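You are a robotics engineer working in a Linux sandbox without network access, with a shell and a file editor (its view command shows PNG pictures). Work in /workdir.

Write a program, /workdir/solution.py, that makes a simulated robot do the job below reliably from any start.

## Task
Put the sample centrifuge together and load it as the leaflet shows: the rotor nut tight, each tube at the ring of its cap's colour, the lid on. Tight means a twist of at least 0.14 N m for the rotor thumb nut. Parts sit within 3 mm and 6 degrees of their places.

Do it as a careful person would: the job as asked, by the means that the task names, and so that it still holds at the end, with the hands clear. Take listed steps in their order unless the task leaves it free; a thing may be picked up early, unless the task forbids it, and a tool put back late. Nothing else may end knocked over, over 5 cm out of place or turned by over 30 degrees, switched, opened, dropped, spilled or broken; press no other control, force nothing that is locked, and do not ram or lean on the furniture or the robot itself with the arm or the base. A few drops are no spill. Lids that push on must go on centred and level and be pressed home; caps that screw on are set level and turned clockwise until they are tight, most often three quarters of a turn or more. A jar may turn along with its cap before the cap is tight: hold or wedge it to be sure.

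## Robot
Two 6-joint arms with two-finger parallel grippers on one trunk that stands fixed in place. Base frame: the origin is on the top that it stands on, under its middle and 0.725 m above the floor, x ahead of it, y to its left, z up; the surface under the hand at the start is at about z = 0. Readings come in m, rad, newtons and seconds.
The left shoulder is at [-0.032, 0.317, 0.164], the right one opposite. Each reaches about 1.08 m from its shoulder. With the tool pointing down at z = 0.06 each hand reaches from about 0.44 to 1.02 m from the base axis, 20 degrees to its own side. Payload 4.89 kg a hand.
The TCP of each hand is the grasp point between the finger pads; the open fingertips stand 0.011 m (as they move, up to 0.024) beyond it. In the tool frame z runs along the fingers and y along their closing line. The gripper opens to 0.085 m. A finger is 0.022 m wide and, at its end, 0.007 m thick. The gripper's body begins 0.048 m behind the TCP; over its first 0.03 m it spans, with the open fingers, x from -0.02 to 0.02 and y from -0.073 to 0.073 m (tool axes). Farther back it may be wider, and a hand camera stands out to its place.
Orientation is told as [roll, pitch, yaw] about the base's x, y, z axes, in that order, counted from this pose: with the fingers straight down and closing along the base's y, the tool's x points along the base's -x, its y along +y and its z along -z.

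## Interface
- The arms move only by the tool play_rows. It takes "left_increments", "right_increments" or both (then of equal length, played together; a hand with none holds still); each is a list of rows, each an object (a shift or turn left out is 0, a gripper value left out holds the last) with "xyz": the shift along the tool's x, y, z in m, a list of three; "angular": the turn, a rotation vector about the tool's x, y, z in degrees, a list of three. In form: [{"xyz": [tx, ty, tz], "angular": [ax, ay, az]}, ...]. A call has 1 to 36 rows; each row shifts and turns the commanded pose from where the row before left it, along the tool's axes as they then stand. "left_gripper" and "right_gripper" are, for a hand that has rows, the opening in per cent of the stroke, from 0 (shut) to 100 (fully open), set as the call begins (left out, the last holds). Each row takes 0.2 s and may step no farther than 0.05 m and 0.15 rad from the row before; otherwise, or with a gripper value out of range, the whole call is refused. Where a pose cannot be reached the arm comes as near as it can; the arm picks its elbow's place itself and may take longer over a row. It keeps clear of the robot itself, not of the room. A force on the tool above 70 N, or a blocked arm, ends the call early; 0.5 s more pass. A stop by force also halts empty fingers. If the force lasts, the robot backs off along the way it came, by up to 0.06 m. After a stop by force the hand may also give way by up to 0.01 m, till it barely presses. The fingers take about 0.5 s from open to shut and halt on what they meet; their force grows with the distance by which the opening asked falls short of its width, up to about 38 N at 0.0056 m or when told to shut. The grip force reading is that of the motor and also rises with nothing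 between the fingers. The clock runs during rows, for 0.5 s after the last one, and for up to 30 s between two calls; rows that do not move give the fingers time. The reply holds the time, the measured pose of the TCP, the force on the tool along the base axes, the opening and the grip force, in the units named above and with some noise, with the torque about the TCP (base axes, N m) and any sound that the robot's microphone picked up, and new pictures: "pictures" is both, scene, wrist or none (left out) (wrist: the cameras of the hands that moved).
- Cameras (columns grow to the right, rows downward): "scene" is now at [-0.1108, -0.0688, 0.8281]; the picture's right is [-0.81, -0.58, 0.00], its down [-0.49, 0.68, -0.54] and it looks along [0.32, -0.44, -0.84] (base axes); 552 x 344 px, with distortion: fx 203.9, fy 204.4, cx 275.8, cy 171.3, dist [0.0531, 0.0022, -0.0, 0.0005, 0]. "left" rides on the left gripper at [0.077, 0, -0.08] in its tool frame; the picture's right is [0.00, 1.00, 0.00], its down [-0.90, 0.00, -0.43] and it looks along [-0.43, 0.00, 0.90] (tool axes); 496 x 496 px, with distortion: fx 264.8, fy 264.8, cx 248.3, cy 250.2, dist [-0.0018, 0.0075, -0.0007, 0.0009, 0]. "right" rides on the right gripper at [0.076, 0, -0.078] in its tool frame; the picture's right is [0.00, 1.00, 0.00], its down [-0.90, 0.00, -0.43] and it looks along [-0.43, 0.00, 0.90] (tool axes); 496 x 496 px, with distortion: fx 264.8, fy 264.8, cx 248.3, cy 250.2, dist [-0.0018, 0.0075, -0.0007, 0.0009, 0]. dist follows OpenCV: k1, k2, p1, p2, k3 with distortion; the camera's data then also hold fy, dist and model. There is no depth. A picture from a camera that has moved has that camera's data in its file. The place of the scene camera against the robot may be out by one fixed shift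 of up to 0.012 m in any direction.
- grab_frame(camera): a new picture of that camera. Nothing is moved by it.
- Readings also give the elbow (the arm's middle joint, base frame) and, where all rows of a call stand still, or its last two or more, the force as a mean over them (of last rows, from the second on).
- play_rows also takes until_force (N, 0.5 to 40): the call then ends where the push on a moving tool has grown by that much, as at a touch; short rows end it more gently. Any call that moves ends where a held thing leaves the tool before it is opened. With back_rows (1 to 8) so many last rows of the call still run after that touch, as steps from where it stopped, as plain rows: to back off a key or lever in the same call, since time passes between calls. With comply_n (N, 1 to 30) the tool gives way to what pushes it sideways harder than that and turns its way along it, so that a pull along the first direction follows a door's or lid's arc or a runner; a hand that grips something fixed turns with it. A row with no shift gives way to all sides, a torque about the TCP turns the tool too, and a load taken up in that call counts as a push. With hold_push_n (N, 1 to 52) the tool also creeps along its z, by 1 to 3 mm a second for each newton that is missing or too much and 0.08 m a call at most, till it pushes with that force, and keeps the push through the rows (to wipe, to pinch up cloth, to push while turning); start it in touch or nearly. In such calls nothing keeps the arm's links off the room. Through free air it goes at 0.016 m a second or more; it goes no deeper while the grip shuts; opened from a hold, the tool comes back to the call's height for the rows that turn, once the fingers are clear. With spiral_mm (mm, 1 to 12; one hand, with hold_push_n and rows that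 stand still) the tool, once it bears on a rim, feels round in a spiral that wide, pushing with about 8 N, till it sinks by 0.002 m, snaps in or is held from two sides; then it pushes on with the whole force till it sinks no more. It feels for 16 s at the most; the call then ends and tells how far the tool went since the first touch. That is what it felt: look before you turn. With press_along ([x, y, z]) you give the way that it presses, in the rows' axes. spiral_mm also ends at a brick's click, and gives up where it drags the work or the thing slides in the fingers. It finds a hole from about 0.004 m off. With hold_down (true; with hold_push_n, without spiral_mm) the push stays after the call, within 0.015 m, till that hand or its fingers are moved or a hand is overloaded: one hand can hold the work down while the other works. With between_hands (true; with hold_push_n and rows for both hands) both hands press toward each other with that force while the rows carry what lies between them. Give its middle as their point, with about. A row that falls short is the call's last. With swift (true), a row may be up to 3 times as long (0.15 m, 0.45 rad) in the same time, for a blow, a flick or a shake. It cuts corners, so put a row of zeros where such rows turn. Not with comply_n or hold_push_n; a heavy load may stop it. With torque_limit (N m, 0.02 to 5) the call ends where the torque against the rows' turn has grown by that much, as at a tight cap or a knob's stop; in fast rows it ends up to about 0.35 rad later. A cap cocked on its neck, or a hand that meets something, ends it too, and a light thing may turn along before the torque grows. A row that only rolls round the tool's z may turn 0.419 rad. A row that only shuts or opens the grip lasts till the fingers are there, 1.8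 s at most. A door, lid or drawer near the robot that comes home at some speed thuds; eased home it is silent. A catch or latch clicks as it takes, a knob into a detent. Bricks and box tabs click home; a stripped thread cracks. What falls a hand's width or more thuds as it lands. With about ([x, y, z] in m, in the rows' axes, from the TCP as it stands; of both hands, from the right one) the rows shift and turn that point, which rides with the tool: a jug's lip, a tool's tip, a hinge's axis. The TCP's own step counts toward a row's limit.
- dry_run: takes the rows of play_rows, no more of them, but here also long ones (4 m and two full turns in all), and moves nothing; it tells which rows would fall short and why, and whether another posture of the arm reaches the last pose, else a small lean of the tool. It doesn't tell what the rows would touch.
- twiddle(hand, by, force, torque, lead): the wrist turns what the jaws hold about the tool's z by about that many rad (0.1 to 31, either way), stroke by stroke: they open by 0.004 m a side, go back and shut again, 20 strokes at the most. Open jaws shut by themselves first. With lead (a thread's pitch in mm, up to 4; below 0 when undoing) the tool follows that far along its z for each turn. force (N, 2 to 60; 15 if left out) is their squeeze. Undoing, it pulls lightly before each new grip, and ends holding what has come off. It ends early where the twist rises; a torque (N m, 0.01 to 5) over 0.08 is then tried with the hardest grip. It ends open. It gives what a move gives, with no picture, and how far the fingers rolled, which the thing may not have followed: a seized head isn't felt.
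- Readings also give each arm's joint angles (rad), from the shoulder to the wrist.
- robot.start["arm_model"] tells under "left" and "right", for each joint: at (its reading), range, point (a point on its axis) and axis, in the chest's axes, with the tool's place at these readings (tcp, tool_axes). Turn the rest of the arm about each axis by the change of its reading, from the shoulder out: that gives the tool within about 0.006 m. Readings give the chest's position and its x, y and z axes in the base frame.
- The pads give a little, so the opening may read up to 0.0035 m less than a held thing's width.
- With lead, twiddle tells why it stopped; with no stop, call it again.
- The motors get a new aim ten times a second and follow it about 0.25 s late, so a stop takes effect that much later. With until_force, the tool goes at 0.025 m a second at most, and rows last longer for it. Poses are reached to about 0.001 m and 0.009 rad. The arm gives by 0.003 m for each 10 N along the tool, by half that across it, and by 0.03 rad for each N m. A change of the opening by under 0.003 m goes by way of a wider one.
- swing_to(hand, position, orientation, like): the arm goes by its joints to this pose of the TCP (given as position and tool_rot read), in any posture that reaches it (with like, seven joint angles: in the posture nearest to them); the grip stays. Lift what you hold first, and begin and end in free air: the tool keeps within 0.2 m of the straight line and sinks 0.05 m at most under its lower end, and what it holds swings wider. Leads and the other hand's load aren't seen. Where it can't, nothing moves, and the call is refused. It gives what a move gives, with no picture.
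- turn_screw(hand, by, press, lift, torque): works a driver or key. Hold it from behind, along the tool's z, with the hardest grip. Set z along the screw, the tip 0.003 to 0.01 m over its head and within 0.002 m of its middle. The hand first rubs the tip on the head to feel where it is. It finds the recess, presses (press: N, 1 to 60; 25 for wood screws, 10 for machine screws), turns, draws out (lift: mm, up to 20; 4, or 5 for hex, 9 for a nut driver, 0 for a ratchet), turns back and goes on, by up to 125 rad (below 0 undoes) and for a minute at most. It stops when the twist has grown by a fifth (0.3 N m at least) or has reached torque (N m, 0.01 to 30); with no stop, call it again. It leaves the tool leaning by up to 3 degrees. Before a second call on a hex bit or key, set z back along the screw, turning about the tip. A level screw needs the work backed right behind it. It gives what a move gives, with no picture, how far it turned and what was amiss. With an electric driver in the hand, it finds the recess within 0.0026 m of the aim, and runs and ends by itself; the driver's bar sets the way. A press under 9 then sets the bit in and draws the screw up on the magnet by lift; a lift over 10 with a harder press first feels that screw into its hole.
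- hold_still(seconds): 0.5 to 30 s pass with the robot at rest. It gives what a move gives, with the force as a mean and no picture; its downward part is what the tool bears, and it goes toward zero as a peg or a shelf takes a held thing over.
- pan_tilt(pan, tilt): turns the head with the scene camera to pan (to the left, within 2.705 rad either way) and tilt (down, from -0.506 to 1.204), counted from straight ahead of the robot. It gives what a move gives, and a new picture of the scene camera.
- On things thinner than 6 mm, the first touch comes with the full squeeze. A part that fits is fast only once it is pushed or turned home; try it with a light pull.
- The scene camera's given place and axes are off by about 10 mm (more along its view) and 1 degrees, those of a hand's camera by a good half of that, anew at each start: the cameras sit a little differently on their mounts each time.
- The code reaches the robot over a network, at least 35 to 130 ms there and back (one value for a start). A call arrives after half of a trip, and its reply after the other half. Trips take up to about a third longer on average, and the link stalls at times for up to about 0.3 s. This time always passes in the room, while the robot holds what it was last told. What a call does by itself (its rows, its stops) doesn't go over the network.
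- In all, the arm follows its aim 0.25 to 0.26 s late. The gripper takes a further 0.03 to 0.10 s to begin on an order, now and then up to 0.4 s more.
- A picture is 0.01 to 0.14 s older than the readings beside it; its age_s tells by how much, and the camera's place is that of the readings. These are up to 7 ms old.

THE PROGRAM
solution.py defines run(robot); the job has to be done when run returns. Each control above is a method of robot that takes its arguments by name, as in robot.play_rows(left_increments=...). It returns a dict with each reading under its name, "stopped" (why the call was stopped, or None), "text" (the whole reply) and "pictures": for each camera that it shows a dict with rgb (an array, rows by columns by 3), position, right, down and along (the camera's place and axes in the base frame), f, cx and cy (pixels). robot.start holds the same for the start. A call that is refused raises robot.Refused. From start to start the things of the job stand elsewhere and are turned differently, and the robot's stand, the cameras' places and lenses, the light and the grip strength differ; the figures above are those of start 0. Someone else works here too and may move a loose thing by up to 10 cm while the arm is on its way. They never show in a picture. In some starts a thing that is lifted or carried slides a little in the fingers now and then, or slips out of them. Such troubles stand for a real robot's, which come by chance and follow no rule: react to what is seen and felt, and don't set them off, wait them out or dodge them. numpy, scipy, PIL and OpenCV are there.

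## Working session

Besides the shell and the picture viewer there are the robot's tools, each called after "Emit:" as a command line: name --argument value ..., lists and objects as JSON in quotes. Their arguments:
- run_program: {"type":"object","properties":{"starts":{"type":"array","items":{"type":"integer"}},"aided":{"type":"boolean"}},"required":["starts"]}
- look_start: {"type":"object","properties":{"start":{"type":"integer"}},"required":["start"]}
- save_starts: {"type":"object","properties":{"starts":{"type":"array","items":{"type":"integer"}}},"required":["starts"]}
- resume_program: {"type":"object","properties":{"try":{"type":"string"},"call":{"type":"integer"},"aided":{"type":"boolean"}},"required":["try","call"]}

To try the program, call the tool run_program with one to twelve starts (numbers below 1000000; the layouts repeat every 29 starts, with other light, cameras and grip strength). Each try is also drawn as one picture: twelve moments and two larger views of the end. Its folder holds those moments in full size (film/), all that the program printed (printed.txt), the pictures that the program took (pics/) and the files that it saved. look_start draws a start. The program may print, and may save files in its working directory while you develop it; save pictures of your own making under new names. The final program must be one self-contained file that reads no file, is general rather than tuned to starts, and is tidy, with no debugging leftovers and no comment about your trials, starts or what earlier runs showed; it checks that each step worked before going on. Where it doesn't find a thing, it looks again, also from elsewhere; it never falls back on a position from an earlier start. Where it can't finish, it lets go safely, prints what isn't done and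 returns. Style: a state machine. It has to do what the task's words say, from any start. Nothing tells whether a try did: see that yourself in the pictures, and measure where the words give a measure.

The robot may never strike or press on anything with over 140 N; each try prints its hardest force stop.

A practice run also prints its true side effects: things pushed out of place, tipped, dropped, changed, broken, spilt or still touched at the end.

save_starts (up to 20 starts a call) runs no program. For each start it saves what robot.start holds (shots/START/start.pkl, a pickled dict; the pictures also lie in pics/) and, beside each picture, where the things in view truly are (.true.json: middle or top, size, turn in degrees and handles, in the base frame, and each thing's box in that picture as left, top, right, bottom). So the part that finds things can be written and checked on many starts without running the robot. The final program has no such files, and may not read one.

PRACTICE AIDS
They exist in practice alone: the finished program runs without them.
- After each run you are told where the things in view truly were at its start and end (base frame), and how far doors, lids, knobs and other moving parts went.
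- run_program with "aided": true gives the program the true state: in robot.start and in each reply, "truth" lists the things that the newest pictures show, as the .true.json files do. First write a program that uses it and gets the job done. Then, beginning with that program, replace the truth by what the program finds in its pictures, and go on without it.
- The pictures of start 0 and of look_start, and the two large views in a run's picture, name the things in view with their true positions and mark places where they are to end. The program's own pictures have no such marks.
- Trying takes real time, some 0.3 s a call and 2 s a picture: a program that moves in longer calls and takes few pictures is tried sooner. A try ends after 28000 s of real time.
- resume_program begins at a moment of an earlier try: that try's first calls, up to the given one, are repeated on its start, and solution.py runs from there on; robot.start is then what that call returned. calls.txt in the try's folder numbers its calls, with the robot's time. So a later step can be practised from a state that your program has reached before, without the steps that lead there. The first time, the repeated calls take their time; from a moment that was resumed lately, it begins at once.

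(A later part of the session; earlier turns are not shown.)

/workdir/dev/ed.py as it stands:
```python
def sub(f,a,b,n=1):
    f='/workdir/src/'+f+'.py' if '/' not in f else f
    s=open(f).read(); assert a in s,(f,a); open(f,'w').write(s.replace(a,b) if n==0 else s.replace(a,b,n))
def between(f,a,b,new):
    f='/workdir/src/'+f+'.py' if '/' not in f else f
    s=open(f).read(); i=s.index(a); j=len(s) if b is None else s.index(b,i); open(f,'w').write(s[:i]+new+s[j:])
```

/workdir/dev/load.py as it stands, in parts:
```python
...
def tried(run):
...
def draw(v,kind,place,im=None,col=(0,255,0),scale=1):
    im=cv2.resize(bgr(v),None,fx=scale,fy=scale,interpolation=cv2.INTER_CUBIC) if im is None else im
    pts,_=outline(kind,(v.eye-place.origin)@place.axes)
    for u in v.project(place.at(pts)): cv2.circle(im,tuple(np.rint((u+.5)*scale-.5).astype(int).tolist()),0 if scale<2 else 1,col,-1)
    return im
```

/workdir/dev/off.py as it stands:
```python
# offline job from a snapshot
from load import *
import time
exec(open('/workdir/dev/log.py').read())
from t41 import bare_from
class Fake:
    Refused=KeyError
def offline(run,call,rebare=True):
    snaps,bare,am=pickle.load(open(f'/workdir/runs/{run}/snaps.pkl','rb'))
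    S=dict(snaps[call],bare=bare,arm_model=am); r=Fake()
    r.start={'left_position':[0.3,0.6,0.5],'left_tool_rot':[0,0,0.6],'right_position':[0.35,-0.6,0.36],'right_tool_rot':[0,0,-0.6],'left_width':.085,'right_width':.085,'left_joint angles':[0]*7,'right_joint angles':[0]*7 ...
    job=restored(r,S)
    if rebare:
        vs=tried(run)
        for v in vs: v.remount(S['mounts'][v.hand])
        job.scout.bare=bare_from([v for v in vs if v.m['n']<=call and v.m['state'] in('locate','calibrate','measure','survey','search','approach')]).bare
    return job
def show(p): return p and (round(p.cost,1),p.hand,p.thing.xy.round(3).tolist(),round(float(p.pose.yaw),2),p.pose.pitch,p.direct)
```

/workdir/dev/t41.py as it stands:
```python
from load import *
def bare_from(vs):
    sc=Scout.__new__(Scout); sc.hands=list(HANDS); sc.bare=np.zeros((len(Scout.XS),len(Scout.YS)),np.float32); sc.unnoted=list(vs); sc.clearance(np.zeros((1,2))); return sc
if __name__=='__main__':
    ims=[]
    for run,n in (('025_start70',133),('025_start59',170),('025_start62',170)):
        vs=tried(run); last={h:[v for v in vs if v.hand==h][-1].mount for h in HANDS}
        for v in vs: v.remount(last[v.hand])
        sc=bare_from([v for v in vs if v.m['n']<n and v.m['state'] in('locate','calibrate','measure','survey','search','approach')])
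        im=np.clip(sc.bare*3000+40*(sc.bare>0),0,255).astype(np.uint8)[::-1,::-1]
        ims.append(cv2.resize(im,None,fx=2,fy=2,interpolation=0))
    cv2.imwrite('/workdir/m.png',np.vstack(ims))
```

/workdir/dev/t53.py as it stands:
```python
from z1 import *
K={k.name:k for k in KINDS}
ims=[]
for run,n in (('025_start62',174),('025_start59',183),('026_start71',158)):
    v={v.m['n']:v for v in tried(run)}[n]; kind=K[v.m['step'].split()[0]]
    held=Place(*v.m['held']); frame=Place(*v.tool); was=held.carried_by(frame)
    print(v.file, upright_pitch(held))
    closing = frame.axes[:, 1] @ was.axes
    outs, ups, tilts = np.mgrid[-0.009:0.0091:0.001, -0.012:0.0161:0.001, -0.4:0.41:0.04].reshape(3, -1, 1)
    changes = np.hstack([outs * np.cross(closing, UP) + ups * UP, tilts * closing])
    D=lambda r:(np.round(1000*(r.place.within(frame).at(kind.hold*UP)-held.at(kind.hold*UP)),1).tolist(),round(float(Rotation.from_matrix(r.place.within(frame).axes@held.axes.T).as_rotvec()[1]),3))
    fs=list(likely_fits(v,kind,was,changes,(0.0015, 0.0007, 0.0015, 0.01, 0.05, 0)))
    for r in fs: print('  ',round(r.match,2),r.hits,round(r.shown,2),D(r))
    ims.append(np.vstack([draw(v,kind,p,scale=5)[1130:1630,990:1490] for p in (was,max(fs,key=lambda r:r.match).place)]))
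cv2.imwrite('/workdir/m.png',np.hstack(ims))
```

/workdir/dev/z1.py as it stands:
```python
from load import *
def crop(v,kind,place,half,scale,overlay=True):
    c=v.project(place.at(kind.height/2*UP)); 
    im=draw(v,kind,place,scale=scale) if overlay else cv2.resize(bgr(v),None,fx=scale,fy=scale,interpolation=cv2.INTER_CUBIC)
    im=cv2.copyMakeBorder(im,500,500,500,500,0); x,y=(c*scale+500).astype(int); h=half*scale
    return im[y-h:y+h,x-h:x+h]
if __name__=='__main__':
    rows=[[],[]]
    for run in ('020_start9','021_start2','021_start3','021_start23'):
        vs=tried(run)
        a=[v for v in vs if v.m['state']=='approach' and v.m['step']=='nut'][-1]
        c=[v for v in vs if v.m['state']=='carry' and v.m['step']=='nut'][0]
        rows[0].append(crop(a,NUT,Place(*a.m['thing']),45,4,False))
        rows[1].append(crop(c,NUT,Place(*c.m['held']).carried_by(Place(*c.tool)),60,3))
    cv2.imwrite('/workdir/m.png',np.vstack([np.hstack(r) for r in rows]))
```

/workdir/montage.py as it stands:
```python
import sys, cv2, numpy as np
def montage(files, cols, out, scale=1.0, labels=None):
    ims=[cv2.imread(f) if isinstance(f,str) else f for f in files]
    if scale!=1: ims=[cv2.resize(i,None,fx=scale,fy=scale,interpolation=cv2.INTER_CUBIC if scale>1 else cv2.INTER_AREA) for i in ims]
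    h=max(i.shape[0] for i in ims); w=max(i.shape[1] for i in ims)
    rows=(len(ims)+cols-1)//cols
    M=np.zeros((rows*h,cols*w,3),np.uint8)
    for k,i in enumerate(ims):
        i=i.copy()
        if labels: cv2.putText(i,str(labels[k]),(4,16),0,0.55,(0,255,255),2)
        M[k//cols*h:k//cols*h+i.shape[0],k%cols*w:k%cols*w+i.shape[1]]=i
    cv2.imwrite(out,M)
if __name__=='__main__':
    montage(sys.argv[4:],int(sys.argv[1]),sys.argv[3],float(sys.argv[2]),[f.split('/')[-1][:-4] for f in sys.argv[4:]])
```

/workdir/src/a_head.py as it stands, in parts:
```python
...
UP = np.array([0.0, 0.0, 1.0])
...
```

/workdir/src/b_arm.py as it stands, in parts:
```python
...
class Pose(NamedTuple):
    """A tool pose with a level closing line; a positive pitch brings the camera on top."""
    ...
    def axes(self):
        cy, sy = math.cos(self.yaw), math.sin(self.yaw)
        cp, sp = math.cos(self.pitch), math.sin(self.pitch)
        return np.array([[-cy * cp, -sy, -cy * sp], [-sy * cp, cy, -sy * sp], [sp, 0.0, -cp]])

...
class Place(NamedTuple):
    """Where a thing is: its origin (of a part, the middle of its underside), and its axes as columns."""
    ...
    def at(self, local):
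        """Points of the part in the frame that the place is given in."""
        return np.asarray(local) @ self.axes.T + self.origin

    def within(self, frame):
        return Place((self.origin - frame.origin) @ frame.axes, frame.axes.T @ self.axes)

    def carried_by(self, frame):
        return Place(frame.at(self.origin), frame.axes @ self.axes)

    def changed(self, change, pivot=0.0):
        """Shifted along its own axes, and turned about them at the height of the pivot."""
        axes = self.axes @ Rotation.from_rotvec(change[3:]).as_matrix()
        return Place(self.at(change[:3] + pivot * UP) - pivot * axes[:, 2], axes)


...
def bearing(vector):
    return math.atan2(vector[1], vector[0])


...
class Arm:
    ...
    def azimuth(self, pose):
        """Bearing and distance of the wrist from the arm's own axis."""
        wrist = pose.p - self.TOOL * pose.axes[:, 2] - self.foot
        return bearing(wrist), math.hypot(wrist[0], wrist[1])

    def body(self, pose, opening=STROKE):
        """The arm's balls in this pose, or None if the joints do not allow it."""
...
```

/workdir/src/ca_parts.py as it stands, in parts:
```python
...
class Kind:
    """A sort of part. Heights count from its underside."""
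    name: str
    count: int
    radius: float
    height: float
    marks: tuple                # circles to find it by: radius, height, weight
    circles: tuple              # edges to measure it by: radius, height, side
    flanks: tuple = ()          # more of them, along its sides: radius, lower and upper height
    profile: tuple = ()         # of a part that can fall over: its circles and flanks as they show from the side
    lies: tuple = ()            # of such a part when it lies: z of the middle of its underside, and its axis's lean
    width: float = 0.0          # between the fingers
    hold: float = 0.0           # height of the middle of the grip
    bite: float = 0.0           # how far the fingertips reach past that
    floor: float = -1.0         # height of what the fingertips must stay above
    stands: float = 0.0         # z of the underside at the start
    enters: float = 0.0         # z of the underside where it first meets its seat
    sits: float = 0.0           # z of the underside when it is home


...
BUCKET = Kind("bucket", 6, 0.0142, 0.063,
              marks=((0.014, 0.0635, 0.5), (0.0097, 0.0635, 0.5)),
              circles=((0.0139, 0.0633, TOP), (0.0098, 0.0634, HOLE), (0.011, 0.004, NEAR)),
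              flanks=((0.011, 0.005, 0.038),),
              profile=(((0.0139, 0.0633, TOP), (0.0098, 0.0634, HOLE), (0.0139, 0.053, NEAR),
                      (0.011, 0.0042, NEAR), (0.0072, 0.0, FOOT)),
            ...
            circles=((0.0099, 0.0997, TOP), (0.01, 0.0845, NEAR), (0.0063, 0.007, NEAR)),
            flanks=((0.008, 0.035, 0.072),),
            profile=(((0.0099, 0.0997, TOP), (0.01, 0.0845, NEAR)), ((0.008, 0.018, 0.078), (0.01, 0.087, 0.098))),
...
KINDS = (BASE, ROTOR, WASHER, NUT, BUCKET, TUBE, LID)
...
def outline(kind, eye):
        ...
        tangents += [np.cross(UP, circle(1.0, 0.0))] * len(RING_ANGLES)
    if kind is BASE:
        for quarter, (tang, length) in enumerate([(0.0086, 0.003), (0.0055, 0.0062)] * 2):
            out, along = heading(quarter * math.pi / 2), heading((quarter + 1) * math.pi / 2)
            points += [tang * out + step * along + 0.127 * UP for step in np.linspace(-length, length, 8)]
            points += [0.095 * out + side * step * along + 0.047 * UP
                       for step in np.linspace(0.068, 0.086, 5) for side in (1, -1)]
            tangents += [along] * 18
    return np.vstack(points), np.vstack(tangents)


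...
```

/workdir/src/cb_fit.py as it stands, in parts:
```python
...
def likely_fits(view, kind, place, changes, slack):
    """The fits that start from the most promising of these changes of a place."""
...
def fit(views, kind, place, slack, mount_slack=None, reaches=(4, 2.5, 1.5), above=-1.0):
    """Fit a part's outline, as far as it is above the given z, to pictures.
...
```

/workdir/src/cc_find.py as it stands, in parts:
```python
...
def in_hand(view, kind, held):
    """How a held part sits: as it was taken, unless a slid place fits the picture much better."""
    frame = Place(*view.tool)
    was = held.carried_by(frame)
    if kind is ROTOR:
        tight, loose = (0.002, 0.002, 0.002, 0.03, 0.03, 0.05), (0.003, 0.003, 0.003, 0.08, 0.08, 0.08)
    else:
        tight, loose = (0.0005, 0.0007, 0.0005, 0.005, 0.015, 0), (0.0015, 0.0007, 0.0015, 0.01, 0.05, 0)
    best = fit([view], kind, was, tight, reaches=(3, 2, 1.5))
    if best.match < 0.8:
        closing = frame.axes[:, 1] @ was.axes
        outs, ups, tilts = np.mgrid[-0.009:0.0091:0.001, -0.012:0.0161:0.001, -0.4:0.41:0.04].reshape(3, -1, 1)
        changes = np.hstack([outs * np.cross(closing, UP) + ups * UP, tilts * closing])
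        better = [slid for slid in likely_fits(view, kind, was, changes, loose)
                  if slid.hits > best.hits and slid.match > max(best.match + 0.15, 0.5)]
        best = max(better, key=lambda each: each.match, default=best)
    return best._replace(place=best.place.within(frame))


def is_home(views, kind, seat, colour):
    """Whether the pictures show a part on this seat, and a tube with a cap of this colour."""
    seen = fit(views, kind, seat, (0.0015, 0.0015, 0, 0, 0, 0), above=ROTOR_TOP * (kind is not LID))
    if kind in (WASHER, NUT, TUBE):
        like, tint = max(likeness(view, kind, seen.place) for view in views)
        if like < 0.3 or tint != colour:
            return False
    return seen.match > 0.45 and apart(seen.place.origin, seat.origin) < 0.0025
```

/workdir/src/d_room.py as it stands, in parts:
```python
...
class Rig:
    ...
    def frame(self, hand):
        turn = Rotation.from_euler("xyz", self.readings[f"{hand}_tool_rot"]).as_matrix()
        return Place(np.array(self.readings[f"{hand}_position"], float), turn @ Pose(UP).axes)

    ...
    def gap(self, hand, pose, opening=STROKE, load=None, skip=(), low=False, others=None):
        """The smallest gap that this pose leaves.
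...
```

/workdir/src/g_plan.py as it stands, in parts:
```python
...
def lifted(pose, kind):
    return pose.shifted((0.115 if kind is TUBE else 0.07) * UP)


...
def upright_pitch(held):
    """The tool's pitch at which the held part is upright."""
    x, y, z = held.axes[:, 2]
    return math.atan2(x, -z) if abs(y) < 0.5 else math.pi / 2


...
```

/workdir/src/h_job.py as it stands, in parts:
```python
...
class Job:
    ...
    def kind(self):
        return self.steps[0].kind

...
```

View /workdir/m.png

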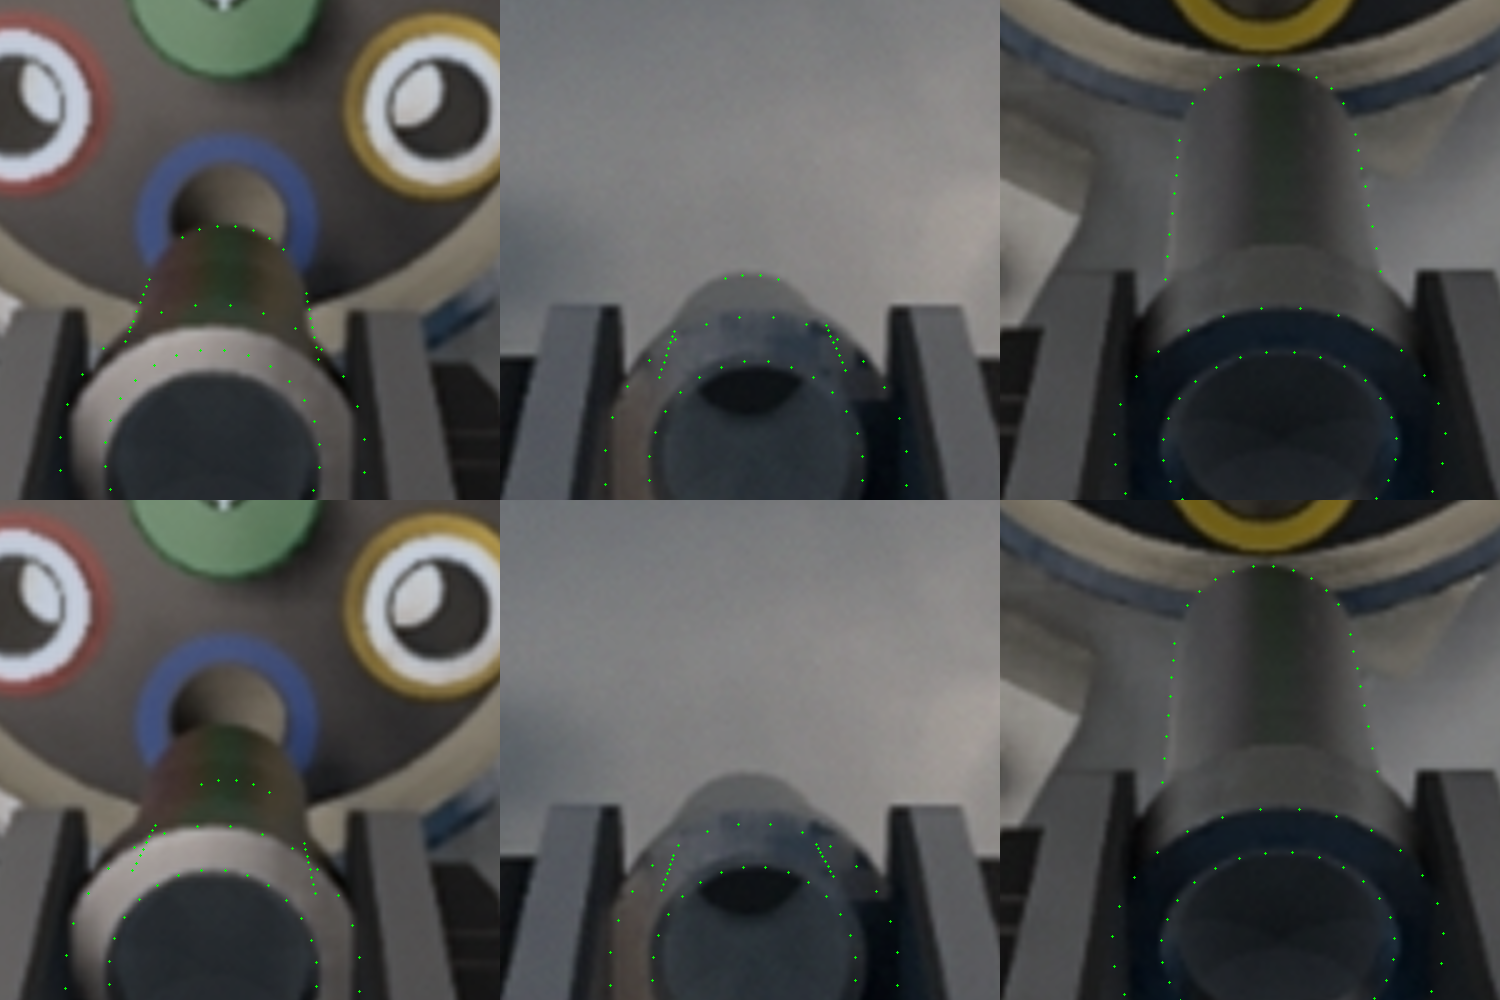

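```bash
cd /workdir/dev; grep -B9 -A12 'CARRY.*#172' ../runs/025_start62/log.txt | sed 's/stops so far.*//' | cut -c1-230; diff <(sed -n '/^def outline/,/^def /p' ../runs/025_start62/solution.py) <(sed -n '/^def outline/,/^def /p' ../src/ca_parts.py)
```

```text
CHOOSE [bucket 5] #167 t=798 cpu=422
  plan 6.95 right [ 0.1604 -0.6797]  0.0 0.35 True
APPROACH [bucket 5] #167 t=798 cpu=423
    #169 r 17 {'right_gripper': 56.47058823529411} p[ 0.1639 -0.6806  0.1405] r[ 0.002  0.347 -0.001] w0.0485 F[0.9, -0.4, -0.3] e[-1.5 -0.9 -1.1] 
  spot ([0.161, -0.6802, 0.0], [0.5, -0.5, 0.0], np.float64(0.75))
GRIP [bucket 5] #169 t=803 cpu=424
    #170 r 16 {'until_force': 5} p[ 0.1666 -0.6793  0.0706] r[ 0.002  0.347 -0.001] w0.0485 F[0.2, 0.9, 0.5] e[-0.5  0.2 -1. ] 
    #171 r 4 {'right_gripper': 0.0} p[ 0.1666 -0.6793  0.0708] r[ 0.002  0.347 -0.001] w0.0266 F[-0.4, 0.1, 0.3] e[-0.5  0.2 -0.8] 
    #172 r 6  p[ 0.166  -0.6789  0.1401] r[ 0.002  0.347 -0.001] w0.0266 F[0.2, -0.3, 0.0] e[ 0.1  1.3 -1.5] 
CARRY [bucket 5] #172 t=811 cpu=424
    #174 r 24  p[ 0.3057 -0.4834  0.2597] r[ 0.     0.345 -2.107] w0.0266 F[0.6, -0.5, -1.1] e[ 2.7  1.9 -1.1] 
  in_hand bucket d [-5.2 -0.1  2.8] turn [ 0.    -0.118  0.   ] match 0.93
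FIT [bucket 5] #174 t=817 cpu=425
    #175 r 13 {'until_force': 6} p[ 0.305  -0.4836  0.2007] r[ 0.002  0.459 -2.11 ] w0.0266 F[1.0, -0.9, 0.1] e[ 0.9 -0.  -1.2] 
    #176 r 2 {'until_force': 6} p[ 0.3043 -0.4833  0.1967] r[ 0.002  0.459 -2.108] w0.0266 F[0.2, 0.3, -0.3] e[ 0.8 -0.1 -1.2] 
    #177 r 21 {'until_force': 7} p[ 0.3029 -0.4836  0.1814] r[ 0.002  0.457 -2.108] w0.0266 F[0.7, 0.0, 2.2] e[-0.6 -0.4 43. ] stopped in row 8 (right hand): the force on the tool changed by as much as was asked; the commanded pos
    #178 r 5 {'spiral_mm': 3, 'hold_push_n': 9} p[ 0.302  -0.4867  0.1362] r[-0.009  0.485 -2.105] w0.0266 F[-0.1, 0.0, 1.3] e[ -0.9  -3.1 -45.2] the right tool went since the first touch: [-0.0013, -0.0031, -0.0447] | stopped in 
    #179 r 2 {'until_force': 7} p[ 0.302  -0.4865  0.138 ] r[ 0.     0.483 -2.1  ] w0.0266 F[-0.6, -0.3, -0.7] e[ 0.   0.2 -0.4] 
    #180 r 3 {'right_gripper': 47.05882352941176} p[ 0.302  -0.4865  0.138 ] r[ 0.     0.483 -2.1  ] w0.0404 F[-0.2, 0.4, 1.0] e[ 0.   0.2 -0.4] 
    #181 r 5  p[ 0.3011 -0.486   0.2126] r[ 0.     0.482 -2.1  ] w0.0408 F[-0.4, -0.4, 0.4] e[-0.9  0.5 -0.4] 
CHECK [bucket 5] #181 t=842 cpu=426
    #182 r 2 {'right_gripper': 99.99999999999999} p[ 0.3012 -0.486   0.2124] r[ 0.     0.483 -2.1  ] w0.0854 F[0.6, 0.5, 0.7] e[-0.8  0.5 -0.6] 
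13c13,14
<         shown = {TOP: from_above | (facing > 0.1), HOLE: from_above, NEAR: facing > 0.1, FAR: facing < 0.0}[side]
---
>         shown = {TOP: from_above | (facing > 0.1), FOOT: (z - eye[2] > 0.2 * off_axis) | (facing > 0.1),
>                  HOLE: from_above, NEAR: facing > 0.1, FAR: facing < 0.0}[side]
16c17
<     for (radius, low, high), side in itertools.product(flanks if off_axis > 0.03 else (), (1, -1)):
---
>     for (radius, low, high), side in itertools.product(flanks if off_axis > 0.02 else (), (1, -1)):
```

```bash
cd /workdir/dev; cat > t54.py <<'E'
from z1 import *
vs={v.m['n']:v for v in tried('025_start62')}
print([(n,v.m['state'],v.m['step'],os.path.basename(v.file)) for n,v in vs.items() if 150<n<190])
ims=[]
for n in (169,174,182):
    v=vs[n]; im=np.clip(np.sqrt(v.rgb)*190,0,255).astype(np.uint8)[...,::-1]
    im=cv2.resize(im,None,fx=4,fy=4,interpolation=cv2.INTER_CUBIC); ims.append(im[700:1500,720:1270])
cv2.imwrite('/workdir/m.png',np.hstack(ims))
E
python3 t54.py; cat ../runs/025_start62/pics/212_right.json | head -c 900; grep -n '' ../runs/025_start62/calls.txt | sed -n '205,216p' | cut -c1-150
```

```text
[(152, 'approach', 'bucket 4', '186_right.png'), (157, 'carry', 'bucket 4', '191_right.png'), (162, 'check', 'bucket 4', '197_right.png'), (169, 'approach', 'bucket 5', '207_right.png'), (174, 'carry', 'bucket 5', '212_right.png'), (182, 'check', 'bucket 5', '221_right.png')]
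{"position": [0.3285, -0.4437, 0.3609], "right": [0.859, -0.5119, 0.0011], "down": [-0.5095, -0.8548, 0.0988], "along": [-0.0495, -0.0855, -0.9951], "f": 264.8, "cx": 248.3, "cy": 250.2, "fy": 264.8, "dist": [-0.0018, 0.0075, -0.0007, 0.0009, 0], "model": "radial", "age_s": 0.038}205:205 1335.3 s play_rows
206:206 1338.0 s dry_run
207:207 1343.2 s play_rows
208:208 1347.4 s play_rows
209:209 1349.0 s play_rows
210:210 1350.8 s play_rows
211:211 1380.8 s dry_run
212:212 1382.0 s play_rows
213:213 1383.2 s play_rows
214:214 1387.4 s play_rows
215:215 1388.8 s play_rows
216:216 1390.3 s play_rows
```

View /workdir/m.png

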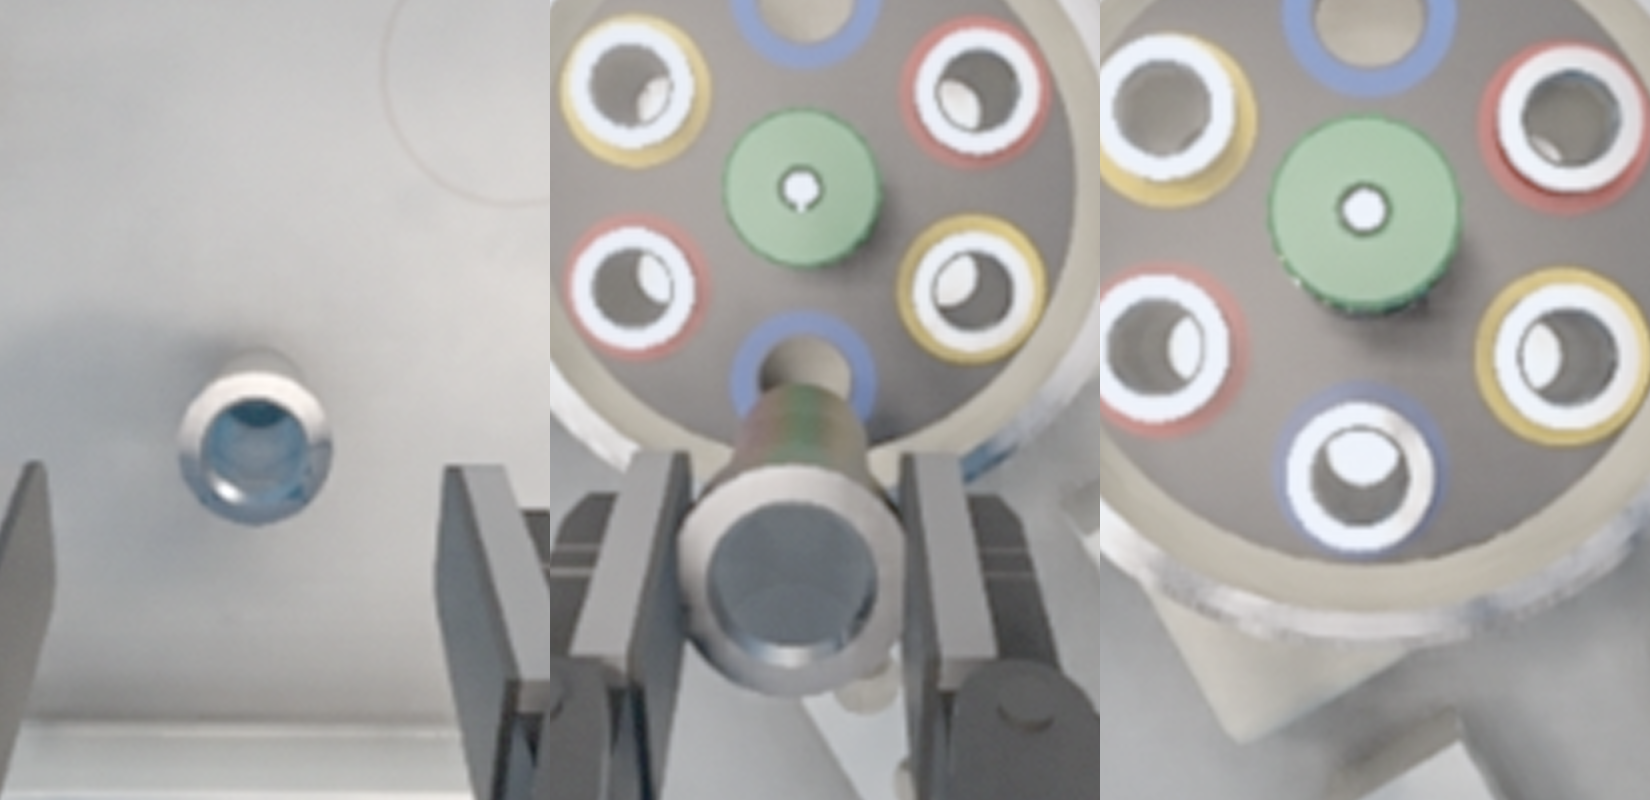

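```bash
cd /workdir/dev; python3 - <<'E'
from ed import *
sub('ca_parts',"""    profile: tuple = ()  ""","""    collar: float = 0.0         # height at which a wider top begins, which may hide what is under it
    profile: tuple = ()  """)
sub('ca_parts',"flanks=((0.011, 0.005, 0.038),),","flanks=((0.011, 0.005, 0.048),), collar=0.053,")
sub('ca_parts',"flanks=((0.008, 0.035, 0.072),),","flanks=((0.008, 0.035, 0.072),), collar=0.0845,")
sub('ca_parts',"""    return np.vstack(points), np.vstack(tangents)
""","""    points, tangents = np.vstack(points), np.vstack(tangents)
    if kind.collar and eye[2] > kind.height:
        at_collar = points + (eye - points) * (kind.collar - points[:, 2:]) / (eye[2] - points[:, 2:])
        shown = (points[:, 2] >= kind.collar) | (np.hypot(at_collar[:, 0], at_collar[:, 1]) > kind.radius)
        return points[shown], tangents[shown]
    return points, tangents
""")
E
python3 t53.py
```

```text
/workdir/runs/025_start62/pics/212_right.png 0.3469999999999999
   0.56 37 0.85 ([-3.4, -0.0, 4.5], 0.185)
   0.63 43 0.85 ([-1.1, 0.0, 2.0], 0.253)
   0.6 41 0.85 ([-0.9, 0.1, 1.7], 0.252)
   0.9 43 0.8 ([-4.4, -0.1, 2.2], -0.065)
   0.55 36 0.85 ([-4.3, -0.1, 5.6], 0.19)
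/workdir/runs/025_start59/pics/220_right.png 0.447
   0.72 34 0.8 ([1.1, 0.1, -0.5], -0.006)
   0.7 31 0.76 ([1.4, 0.1, -0.9], -0.008)
   0.57 25 0.79 ([-0.1, 0.2, -0.0], -0.155)
   0.68 30 0.79 ([1.3, 0.1, -0.7], -0.002)
   0.67 30 0.8 ([-5.2, -0.1, 5.2], -0.099)
/workdir/runs/026_start71/pics/190_left.png 0.005
   0.71 51 0.87 ([-6.4, 0.3, 11.0], 0.034)
   0.69 45 0.81 ([-0.2, -0.2, 0.1], -0.002)
   0.72 52 0.87 ([-6.2, 0.3, 10.7], 0.033)
   0.67 43 0.8 ([0.0, -0.2, -0.2], -0.003)
   0.69 45 0.81 ([-0.3, -0.2, 0.3], -0.001)
```

View /workdir/m.png

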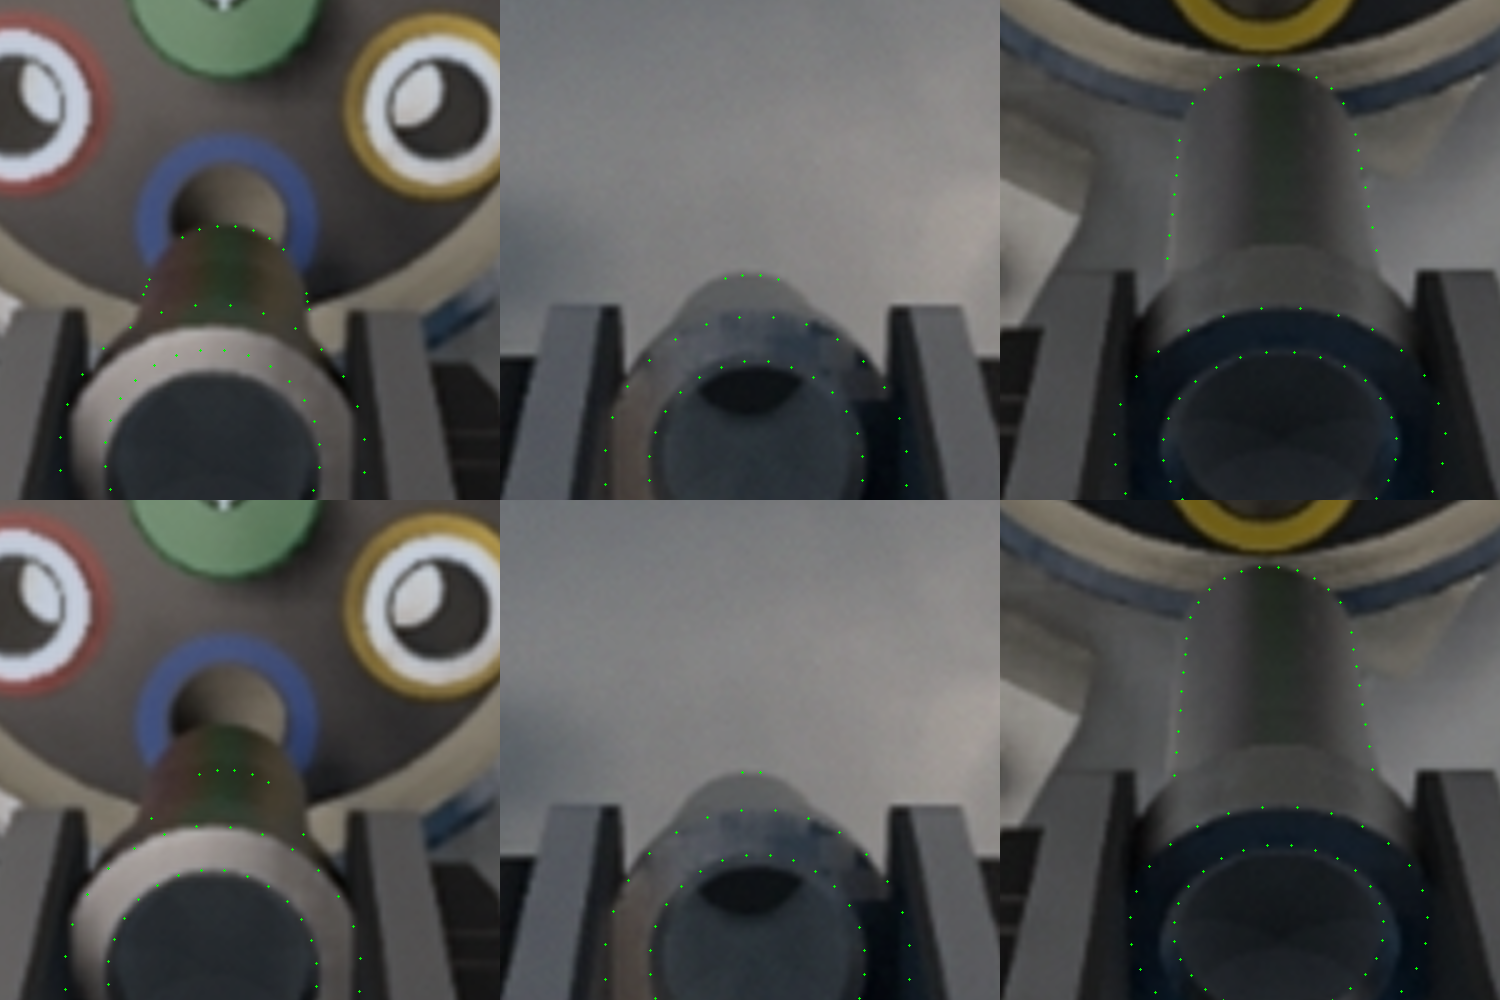

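```bash
cd /workdir/dev; cat > t55.py <<'E'
from z1 import *
K={k.name:k for k in KINDS}
ims=[]
for run,n in (('025_start62',174),):
    v={v.m['n']:v for v in tried(run)}[n]; kind=K[v.m['step'].split()[0]]
    held=Place(*v.m['held']); frame=Place(*v.tool); was=held.carried_by(frame)
    D=lambda r:(np.round(1000*(r.place.within(frame).at(kind.hold*UP)-held.at(kind.hold*UP)),1).tolist(),round(float(Rotation.from_matrix(r.place.within(frame).axes@held.axes.T).as_rotvec()[1]),3))
    b=in_hand(v,kind,held).place.carried_by(frame)
    closing = frame.axes[:, 1] @ b.axes
    for t in np.arange(-0.1,0.25,0.03):
        r=fit([v],kind,b.changed(np.r_[0,0,0,t*closing],kind.height),(0.0005, 0.0007, 0.0005, 0.005, 0.015, 0),reaches=(3,2,1.5))
        print('  ',round(t,2),round(r.match,2),r.hits,round(r.shown,2),D(r))
        ims.append(draw(v,kind,r.place,scale=3)[640:1080,600:890])
cv2.imwrite('/workdir/m.png',np.vstack([np.hstack(ims[:6]),np.hstack(ims[6:12])]))
E
python3 t55.py
```

```text
   -0.1 0.86 38 0.79 ([-5.0, -0.1, 2.4], -0.142)
   -0.07 0.89 40 0.79 ([-4.8, -0.1, 2.3], -0.112)
   -0.04 0.87 41 0.8 ([-4.5, -0.1, 2.2], -0.085)
   -0.01 0.91 50 0.82 ([-4.0, -0.0, 1.9], -0.047)
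   0.02 0.87 48 0.82 ([-4.0, -0.1, 1.9], -0.045)
   0.05 0.85 47 0.82 ([-3.8, -0.0, 1.7], -0.032)
   0.08 0.97 58 0.83 ([-2.7, -0.0, 0.9], 0.039)
   0.11 0.95 57 0.83 ([-2.7, -0.0, 0.9], 0.04)
   0.14 0.95 57 0.83 ([-2.7, -0.0, 0.9], 0.041)
   0.17 0.75 47 0.84 ([-2.5, -0.0, 0.8], 0.063)
   0.2 0.52 33 0.84 ([-2.7, -0.1, 1.9], 0.11)
   0.23 0.52 34 0.85 ([-2.7, -0.1, 2.8], 0.154)
```

View /workdir/m.png

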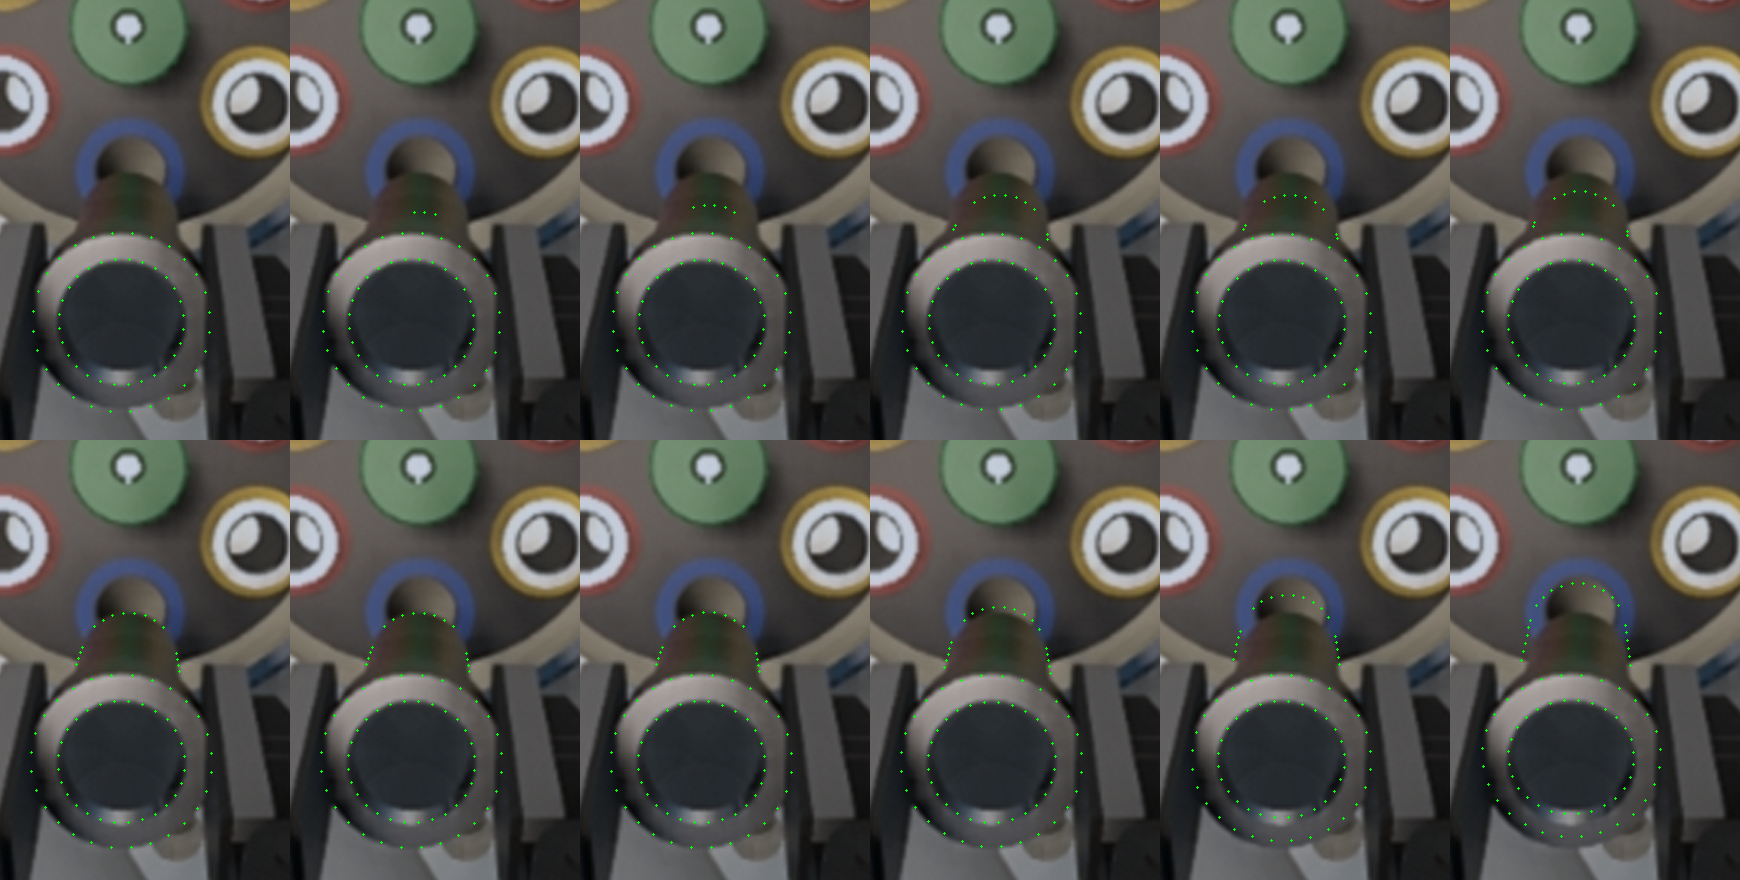

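```bash
cd /workdir/dev; python3 - <<'E'
from ed import *
between('cc_find',"    if best.match < 0.8:\n        closing","def is_home",'''    closing = frame.axes[:, 1] @ was.axes
    if best.match < 0.8:
        outs, ups, tilts = np.mgrid[-0.009:0.0091:0.001, -0.012:0.0161:0.001, -0.4:0.41:0.04].reshape(3, -1, 1)
        changes = np.hstack([outs * np.cross(closing, UP) + ups * UP, tilts * closing])
        better = [slid for slid in likely_fits(view, kind, was, changes, loose)
                  if slid.hits > best.hits and slid.match > max(best.match + 0.15, 0.5)]
        best = max(better, key=lambda each: each.match, default=best)
    if kind.collar:
        swung = (fit([view], kind, best.place.changed(np.r_[0, 0, 0, tilt * closing], kind.height), tight, reaches=(3, 2, 1.5))
                 for tilt in np.arange(-0.3, 0.31, 0.04))
        better = [each for each in swung if each.hits > best.hits + 5 and each.match > max(best.match + 0.05, 0.7)]
        best = max(better, key=lambda each: each.hits, default=best)
    return best._replace(place=best.place.within(frame))


''')
E
cat > t51.py <<'E'
from load import *
from multiprocessing import Pool
cv2.setNumThreads(1)
K={k.name:k for k in KINDS}
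def one(run):
    out=[]
    for v in tried(run):
        if v.m['state'] in('carry','set_down') and v.m['held'] is not None:
            kind=K[v.m['step'].split()[0]]; held=Place(*v.m['held'])
            r=in_hand(v,kind,held)
            out.append((run,v.m['n'],kind.name,round(upright_pitch(held),2),round(r.match,2),r.hits,np.round(1000*(r.place.at(kind.hold*UP)-held.at(kind.hold*UP)),1).tolist(),round(float(Rotation.from_matrix(r.place.axes@held.axes.T).as_rotvec()[1]),3),np.round(1000*(r.place.origin-held.origin),1).tolist()))
    return out
if __name__=='__main__':
    runs=sorted(os.path.basename(r) for r in glob.glob('/workdir/runs/'+(sys.argv[1] if len(sys.argv)>1 else '02[2-9]')+'_start*') if os.path.exists(r+'/views.pkl'))
    res=sum(Pool(2).map(one,runs),[])
    print(len(res))
    for r in res:
        if r[4]<0.56 or np.abs(r[8]).max()>2.2: print(*r)
E
time python3 t51.py
```

```text
272
022_start36 83 nut 0.6 0.81 29 [-2.4, -0.2, 3.8] -0.116 [-3.3, -0.2, 3.1]
022_start36 156 bucket 0.0 0.81 58 [-0.4, 0.0, 0.2] -0.004 [-0.6, -2.6, 0.1]
022_start36 173 bucket 0.0 0.53 36 [-0.5, -0.1, -0.1] 0.001 [-0.4, -0.8, -0.1]
022_start39 146 bucket 0.01 0.55 38 [-0.5, 0.1, 0.7] -0.002 [-0.6, 0.4, 0.7]
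025_start63 245 tube 0.01 0.52 25 [-0.2, -0.1, 0.2] -0.002 [-0.4, 0.2, 0.2]
026_start73 150 bucket -0.0 0.53 36 [-0.6, -0.0, -0.2] 0.005 [-0.3, -0.7, -0.2]
026_start88 80 washer 0.68 0.97 33 [1.5, 0.4, 3.4] -0.059 [1.3, 0.4, 3.2]
real	2m26.497s
user	3m52.447s
sys	0m21.329s
```

```bash
cd /workdir/dev; cat > t56.py <<'E'
from off import *
job=offline('026_start91',194,rebare=False); rig=job.rig; arm=rig.arms['right']
print(job.room.base.place.origin, arm.foot, job.plan.pose)
for p in (job.plan.pose, lifted(job.plan.pose,BUCKET), Pose(np.array([0.1636,-0.6819,0.1421]),-0.265,0.349)):
    b=arm.body(p); off=job.room.base.place.origin-arm.foot
    along, across = off @ b.aside, arm.side * np.cross(off, b.aside)[2]
    print(rig.gap('right',p,0.028), rig.gap('right',p,0.028,low=True), along, across, math.hypot(max(along - 0.194, 0), max(across - 0.018, 0)), bearing(b.aside), b.roll, arm.azimuth(p))
E
python3 t56.py; grep -v '^    #' ../runs/026_start91/log.txt | cut -c1-900 | grep -A1 '^SURVEY'; grep 'plan \|TROUB' ../runs/026_start91/log.txt | head -20; ls ../runs/026_start91/film | head -3
```

```text
[ 0.3304 -0.4401  0.    ] [ 0.06 -0.42  0.  ] Pose(p=array([ 0.1657, -0.6809,  0.0716]), yaw=np.float64(-0.2617993877991494), pitch=0.35)
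-0.04089568773540785 0.07875743466350299 0.2627836376764435 0.06678775561140911 0.08432931820904781 0.17466526476318883 -1.1098926585247342 (-0.9885246808919514, 0.3380313378670493)
0.02910431226459214 0.08962708857571139 0.2627836376764435 0.06678775561140911 0.08432931820904781 0.17466526476318883 -1.1098926585247342 (-0.9885246808919514, 0.3380313378670493)
-1.0 -1.0 0.26333463617599484 0.06458106471815168 0.08352896122863139 0.16627674049783608 -1.1154323116103373 (-0.9965509054121894, 0.3377479665770543)
SURVEY [rotor] #46 t=164 cpu=137
  wall -0.9848369015319587 base [ 0.3302 -0.4398 -0.0002] 1.5473137037260165 [('rotor', '', 0.144, -0.269, 4.3), ('washer', '', 0.267, -0.113, 3.76), ('nut', '', 0.296, -0.029, 2.64), ('bucket', '', 0.357, -0.894, 2.01), ('bucket', '', 0.314, -0.743, 1.86), ('bucket', '', 0.089, -0.763, 1.64), ('bucket', '', 0.296, -0.876, 1.55), ('bucket', '', 0.161, -0.68, 1.3), ('bucket', '', 0.507, -0.854, 1.02), ('tube', 'blue', 0.373, -0.599, 3.8), ('tube', 'yellow', 0.374, -0.64, 3.73), ('tube', 'blue', 0.375, -0.681, 2.95), ('tube', 'red', 0.376, -0.723, 2.46), ('tube', 'yellow', 0.377, -0.763, 2.41), ('tube', 'red', 0.378, -0.805, 2.33), ('lid', '', 0.479, -0.166, 0.81)]
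  plan 6.51 right [ 0.1439 -0.2689]  1.57 0.35 True
  plan 0.02 right [ 0.2672 -0.1126]  0.52 0.0 True
  plan 0.04 right [ 0.2956 -0.0293]  1.05 0.0 True
  plan 0.02 right [ 0.3786 -0.0093]  0.52 0.0 True
  plan 4.2 right [ 0.2964 -0.876 ]  -0.52 0.17 True
  plan 1.25 right [ 0.3569 -0.8939]  -1.31 0.0 True
  plan 1.47 right [ 0.5075 -0.854 ]  -0.79 0.0 True
  plan 1.34 right [ 0.3136 -0.7427]  -0.26 0.0 True
  plan 4.92 right [ 0.1609 -0.6796]  -0.26 0.35 True
  TROUBLE no way was found to put the bucket down
  TROUBLE no way was found to put the bucket down
  TROUBLE no way was found to put the bucket down
  TROUBLE no way was found to put the bucket down
  TROUBLE no way was found to put the bucket down
  TROUBLE no way was found to put the bucket down
  TROUBLE no way was found to put the bucket down
  TROUBLE no way was found to put the bucket down
  TROUBLE no way was found to put the bucket down
  TROUBLE no way was found to put the bucket down
  TROUBLE no way was found to put the bucket down
00_0s.png
01_24s.png
02_77s.png
```

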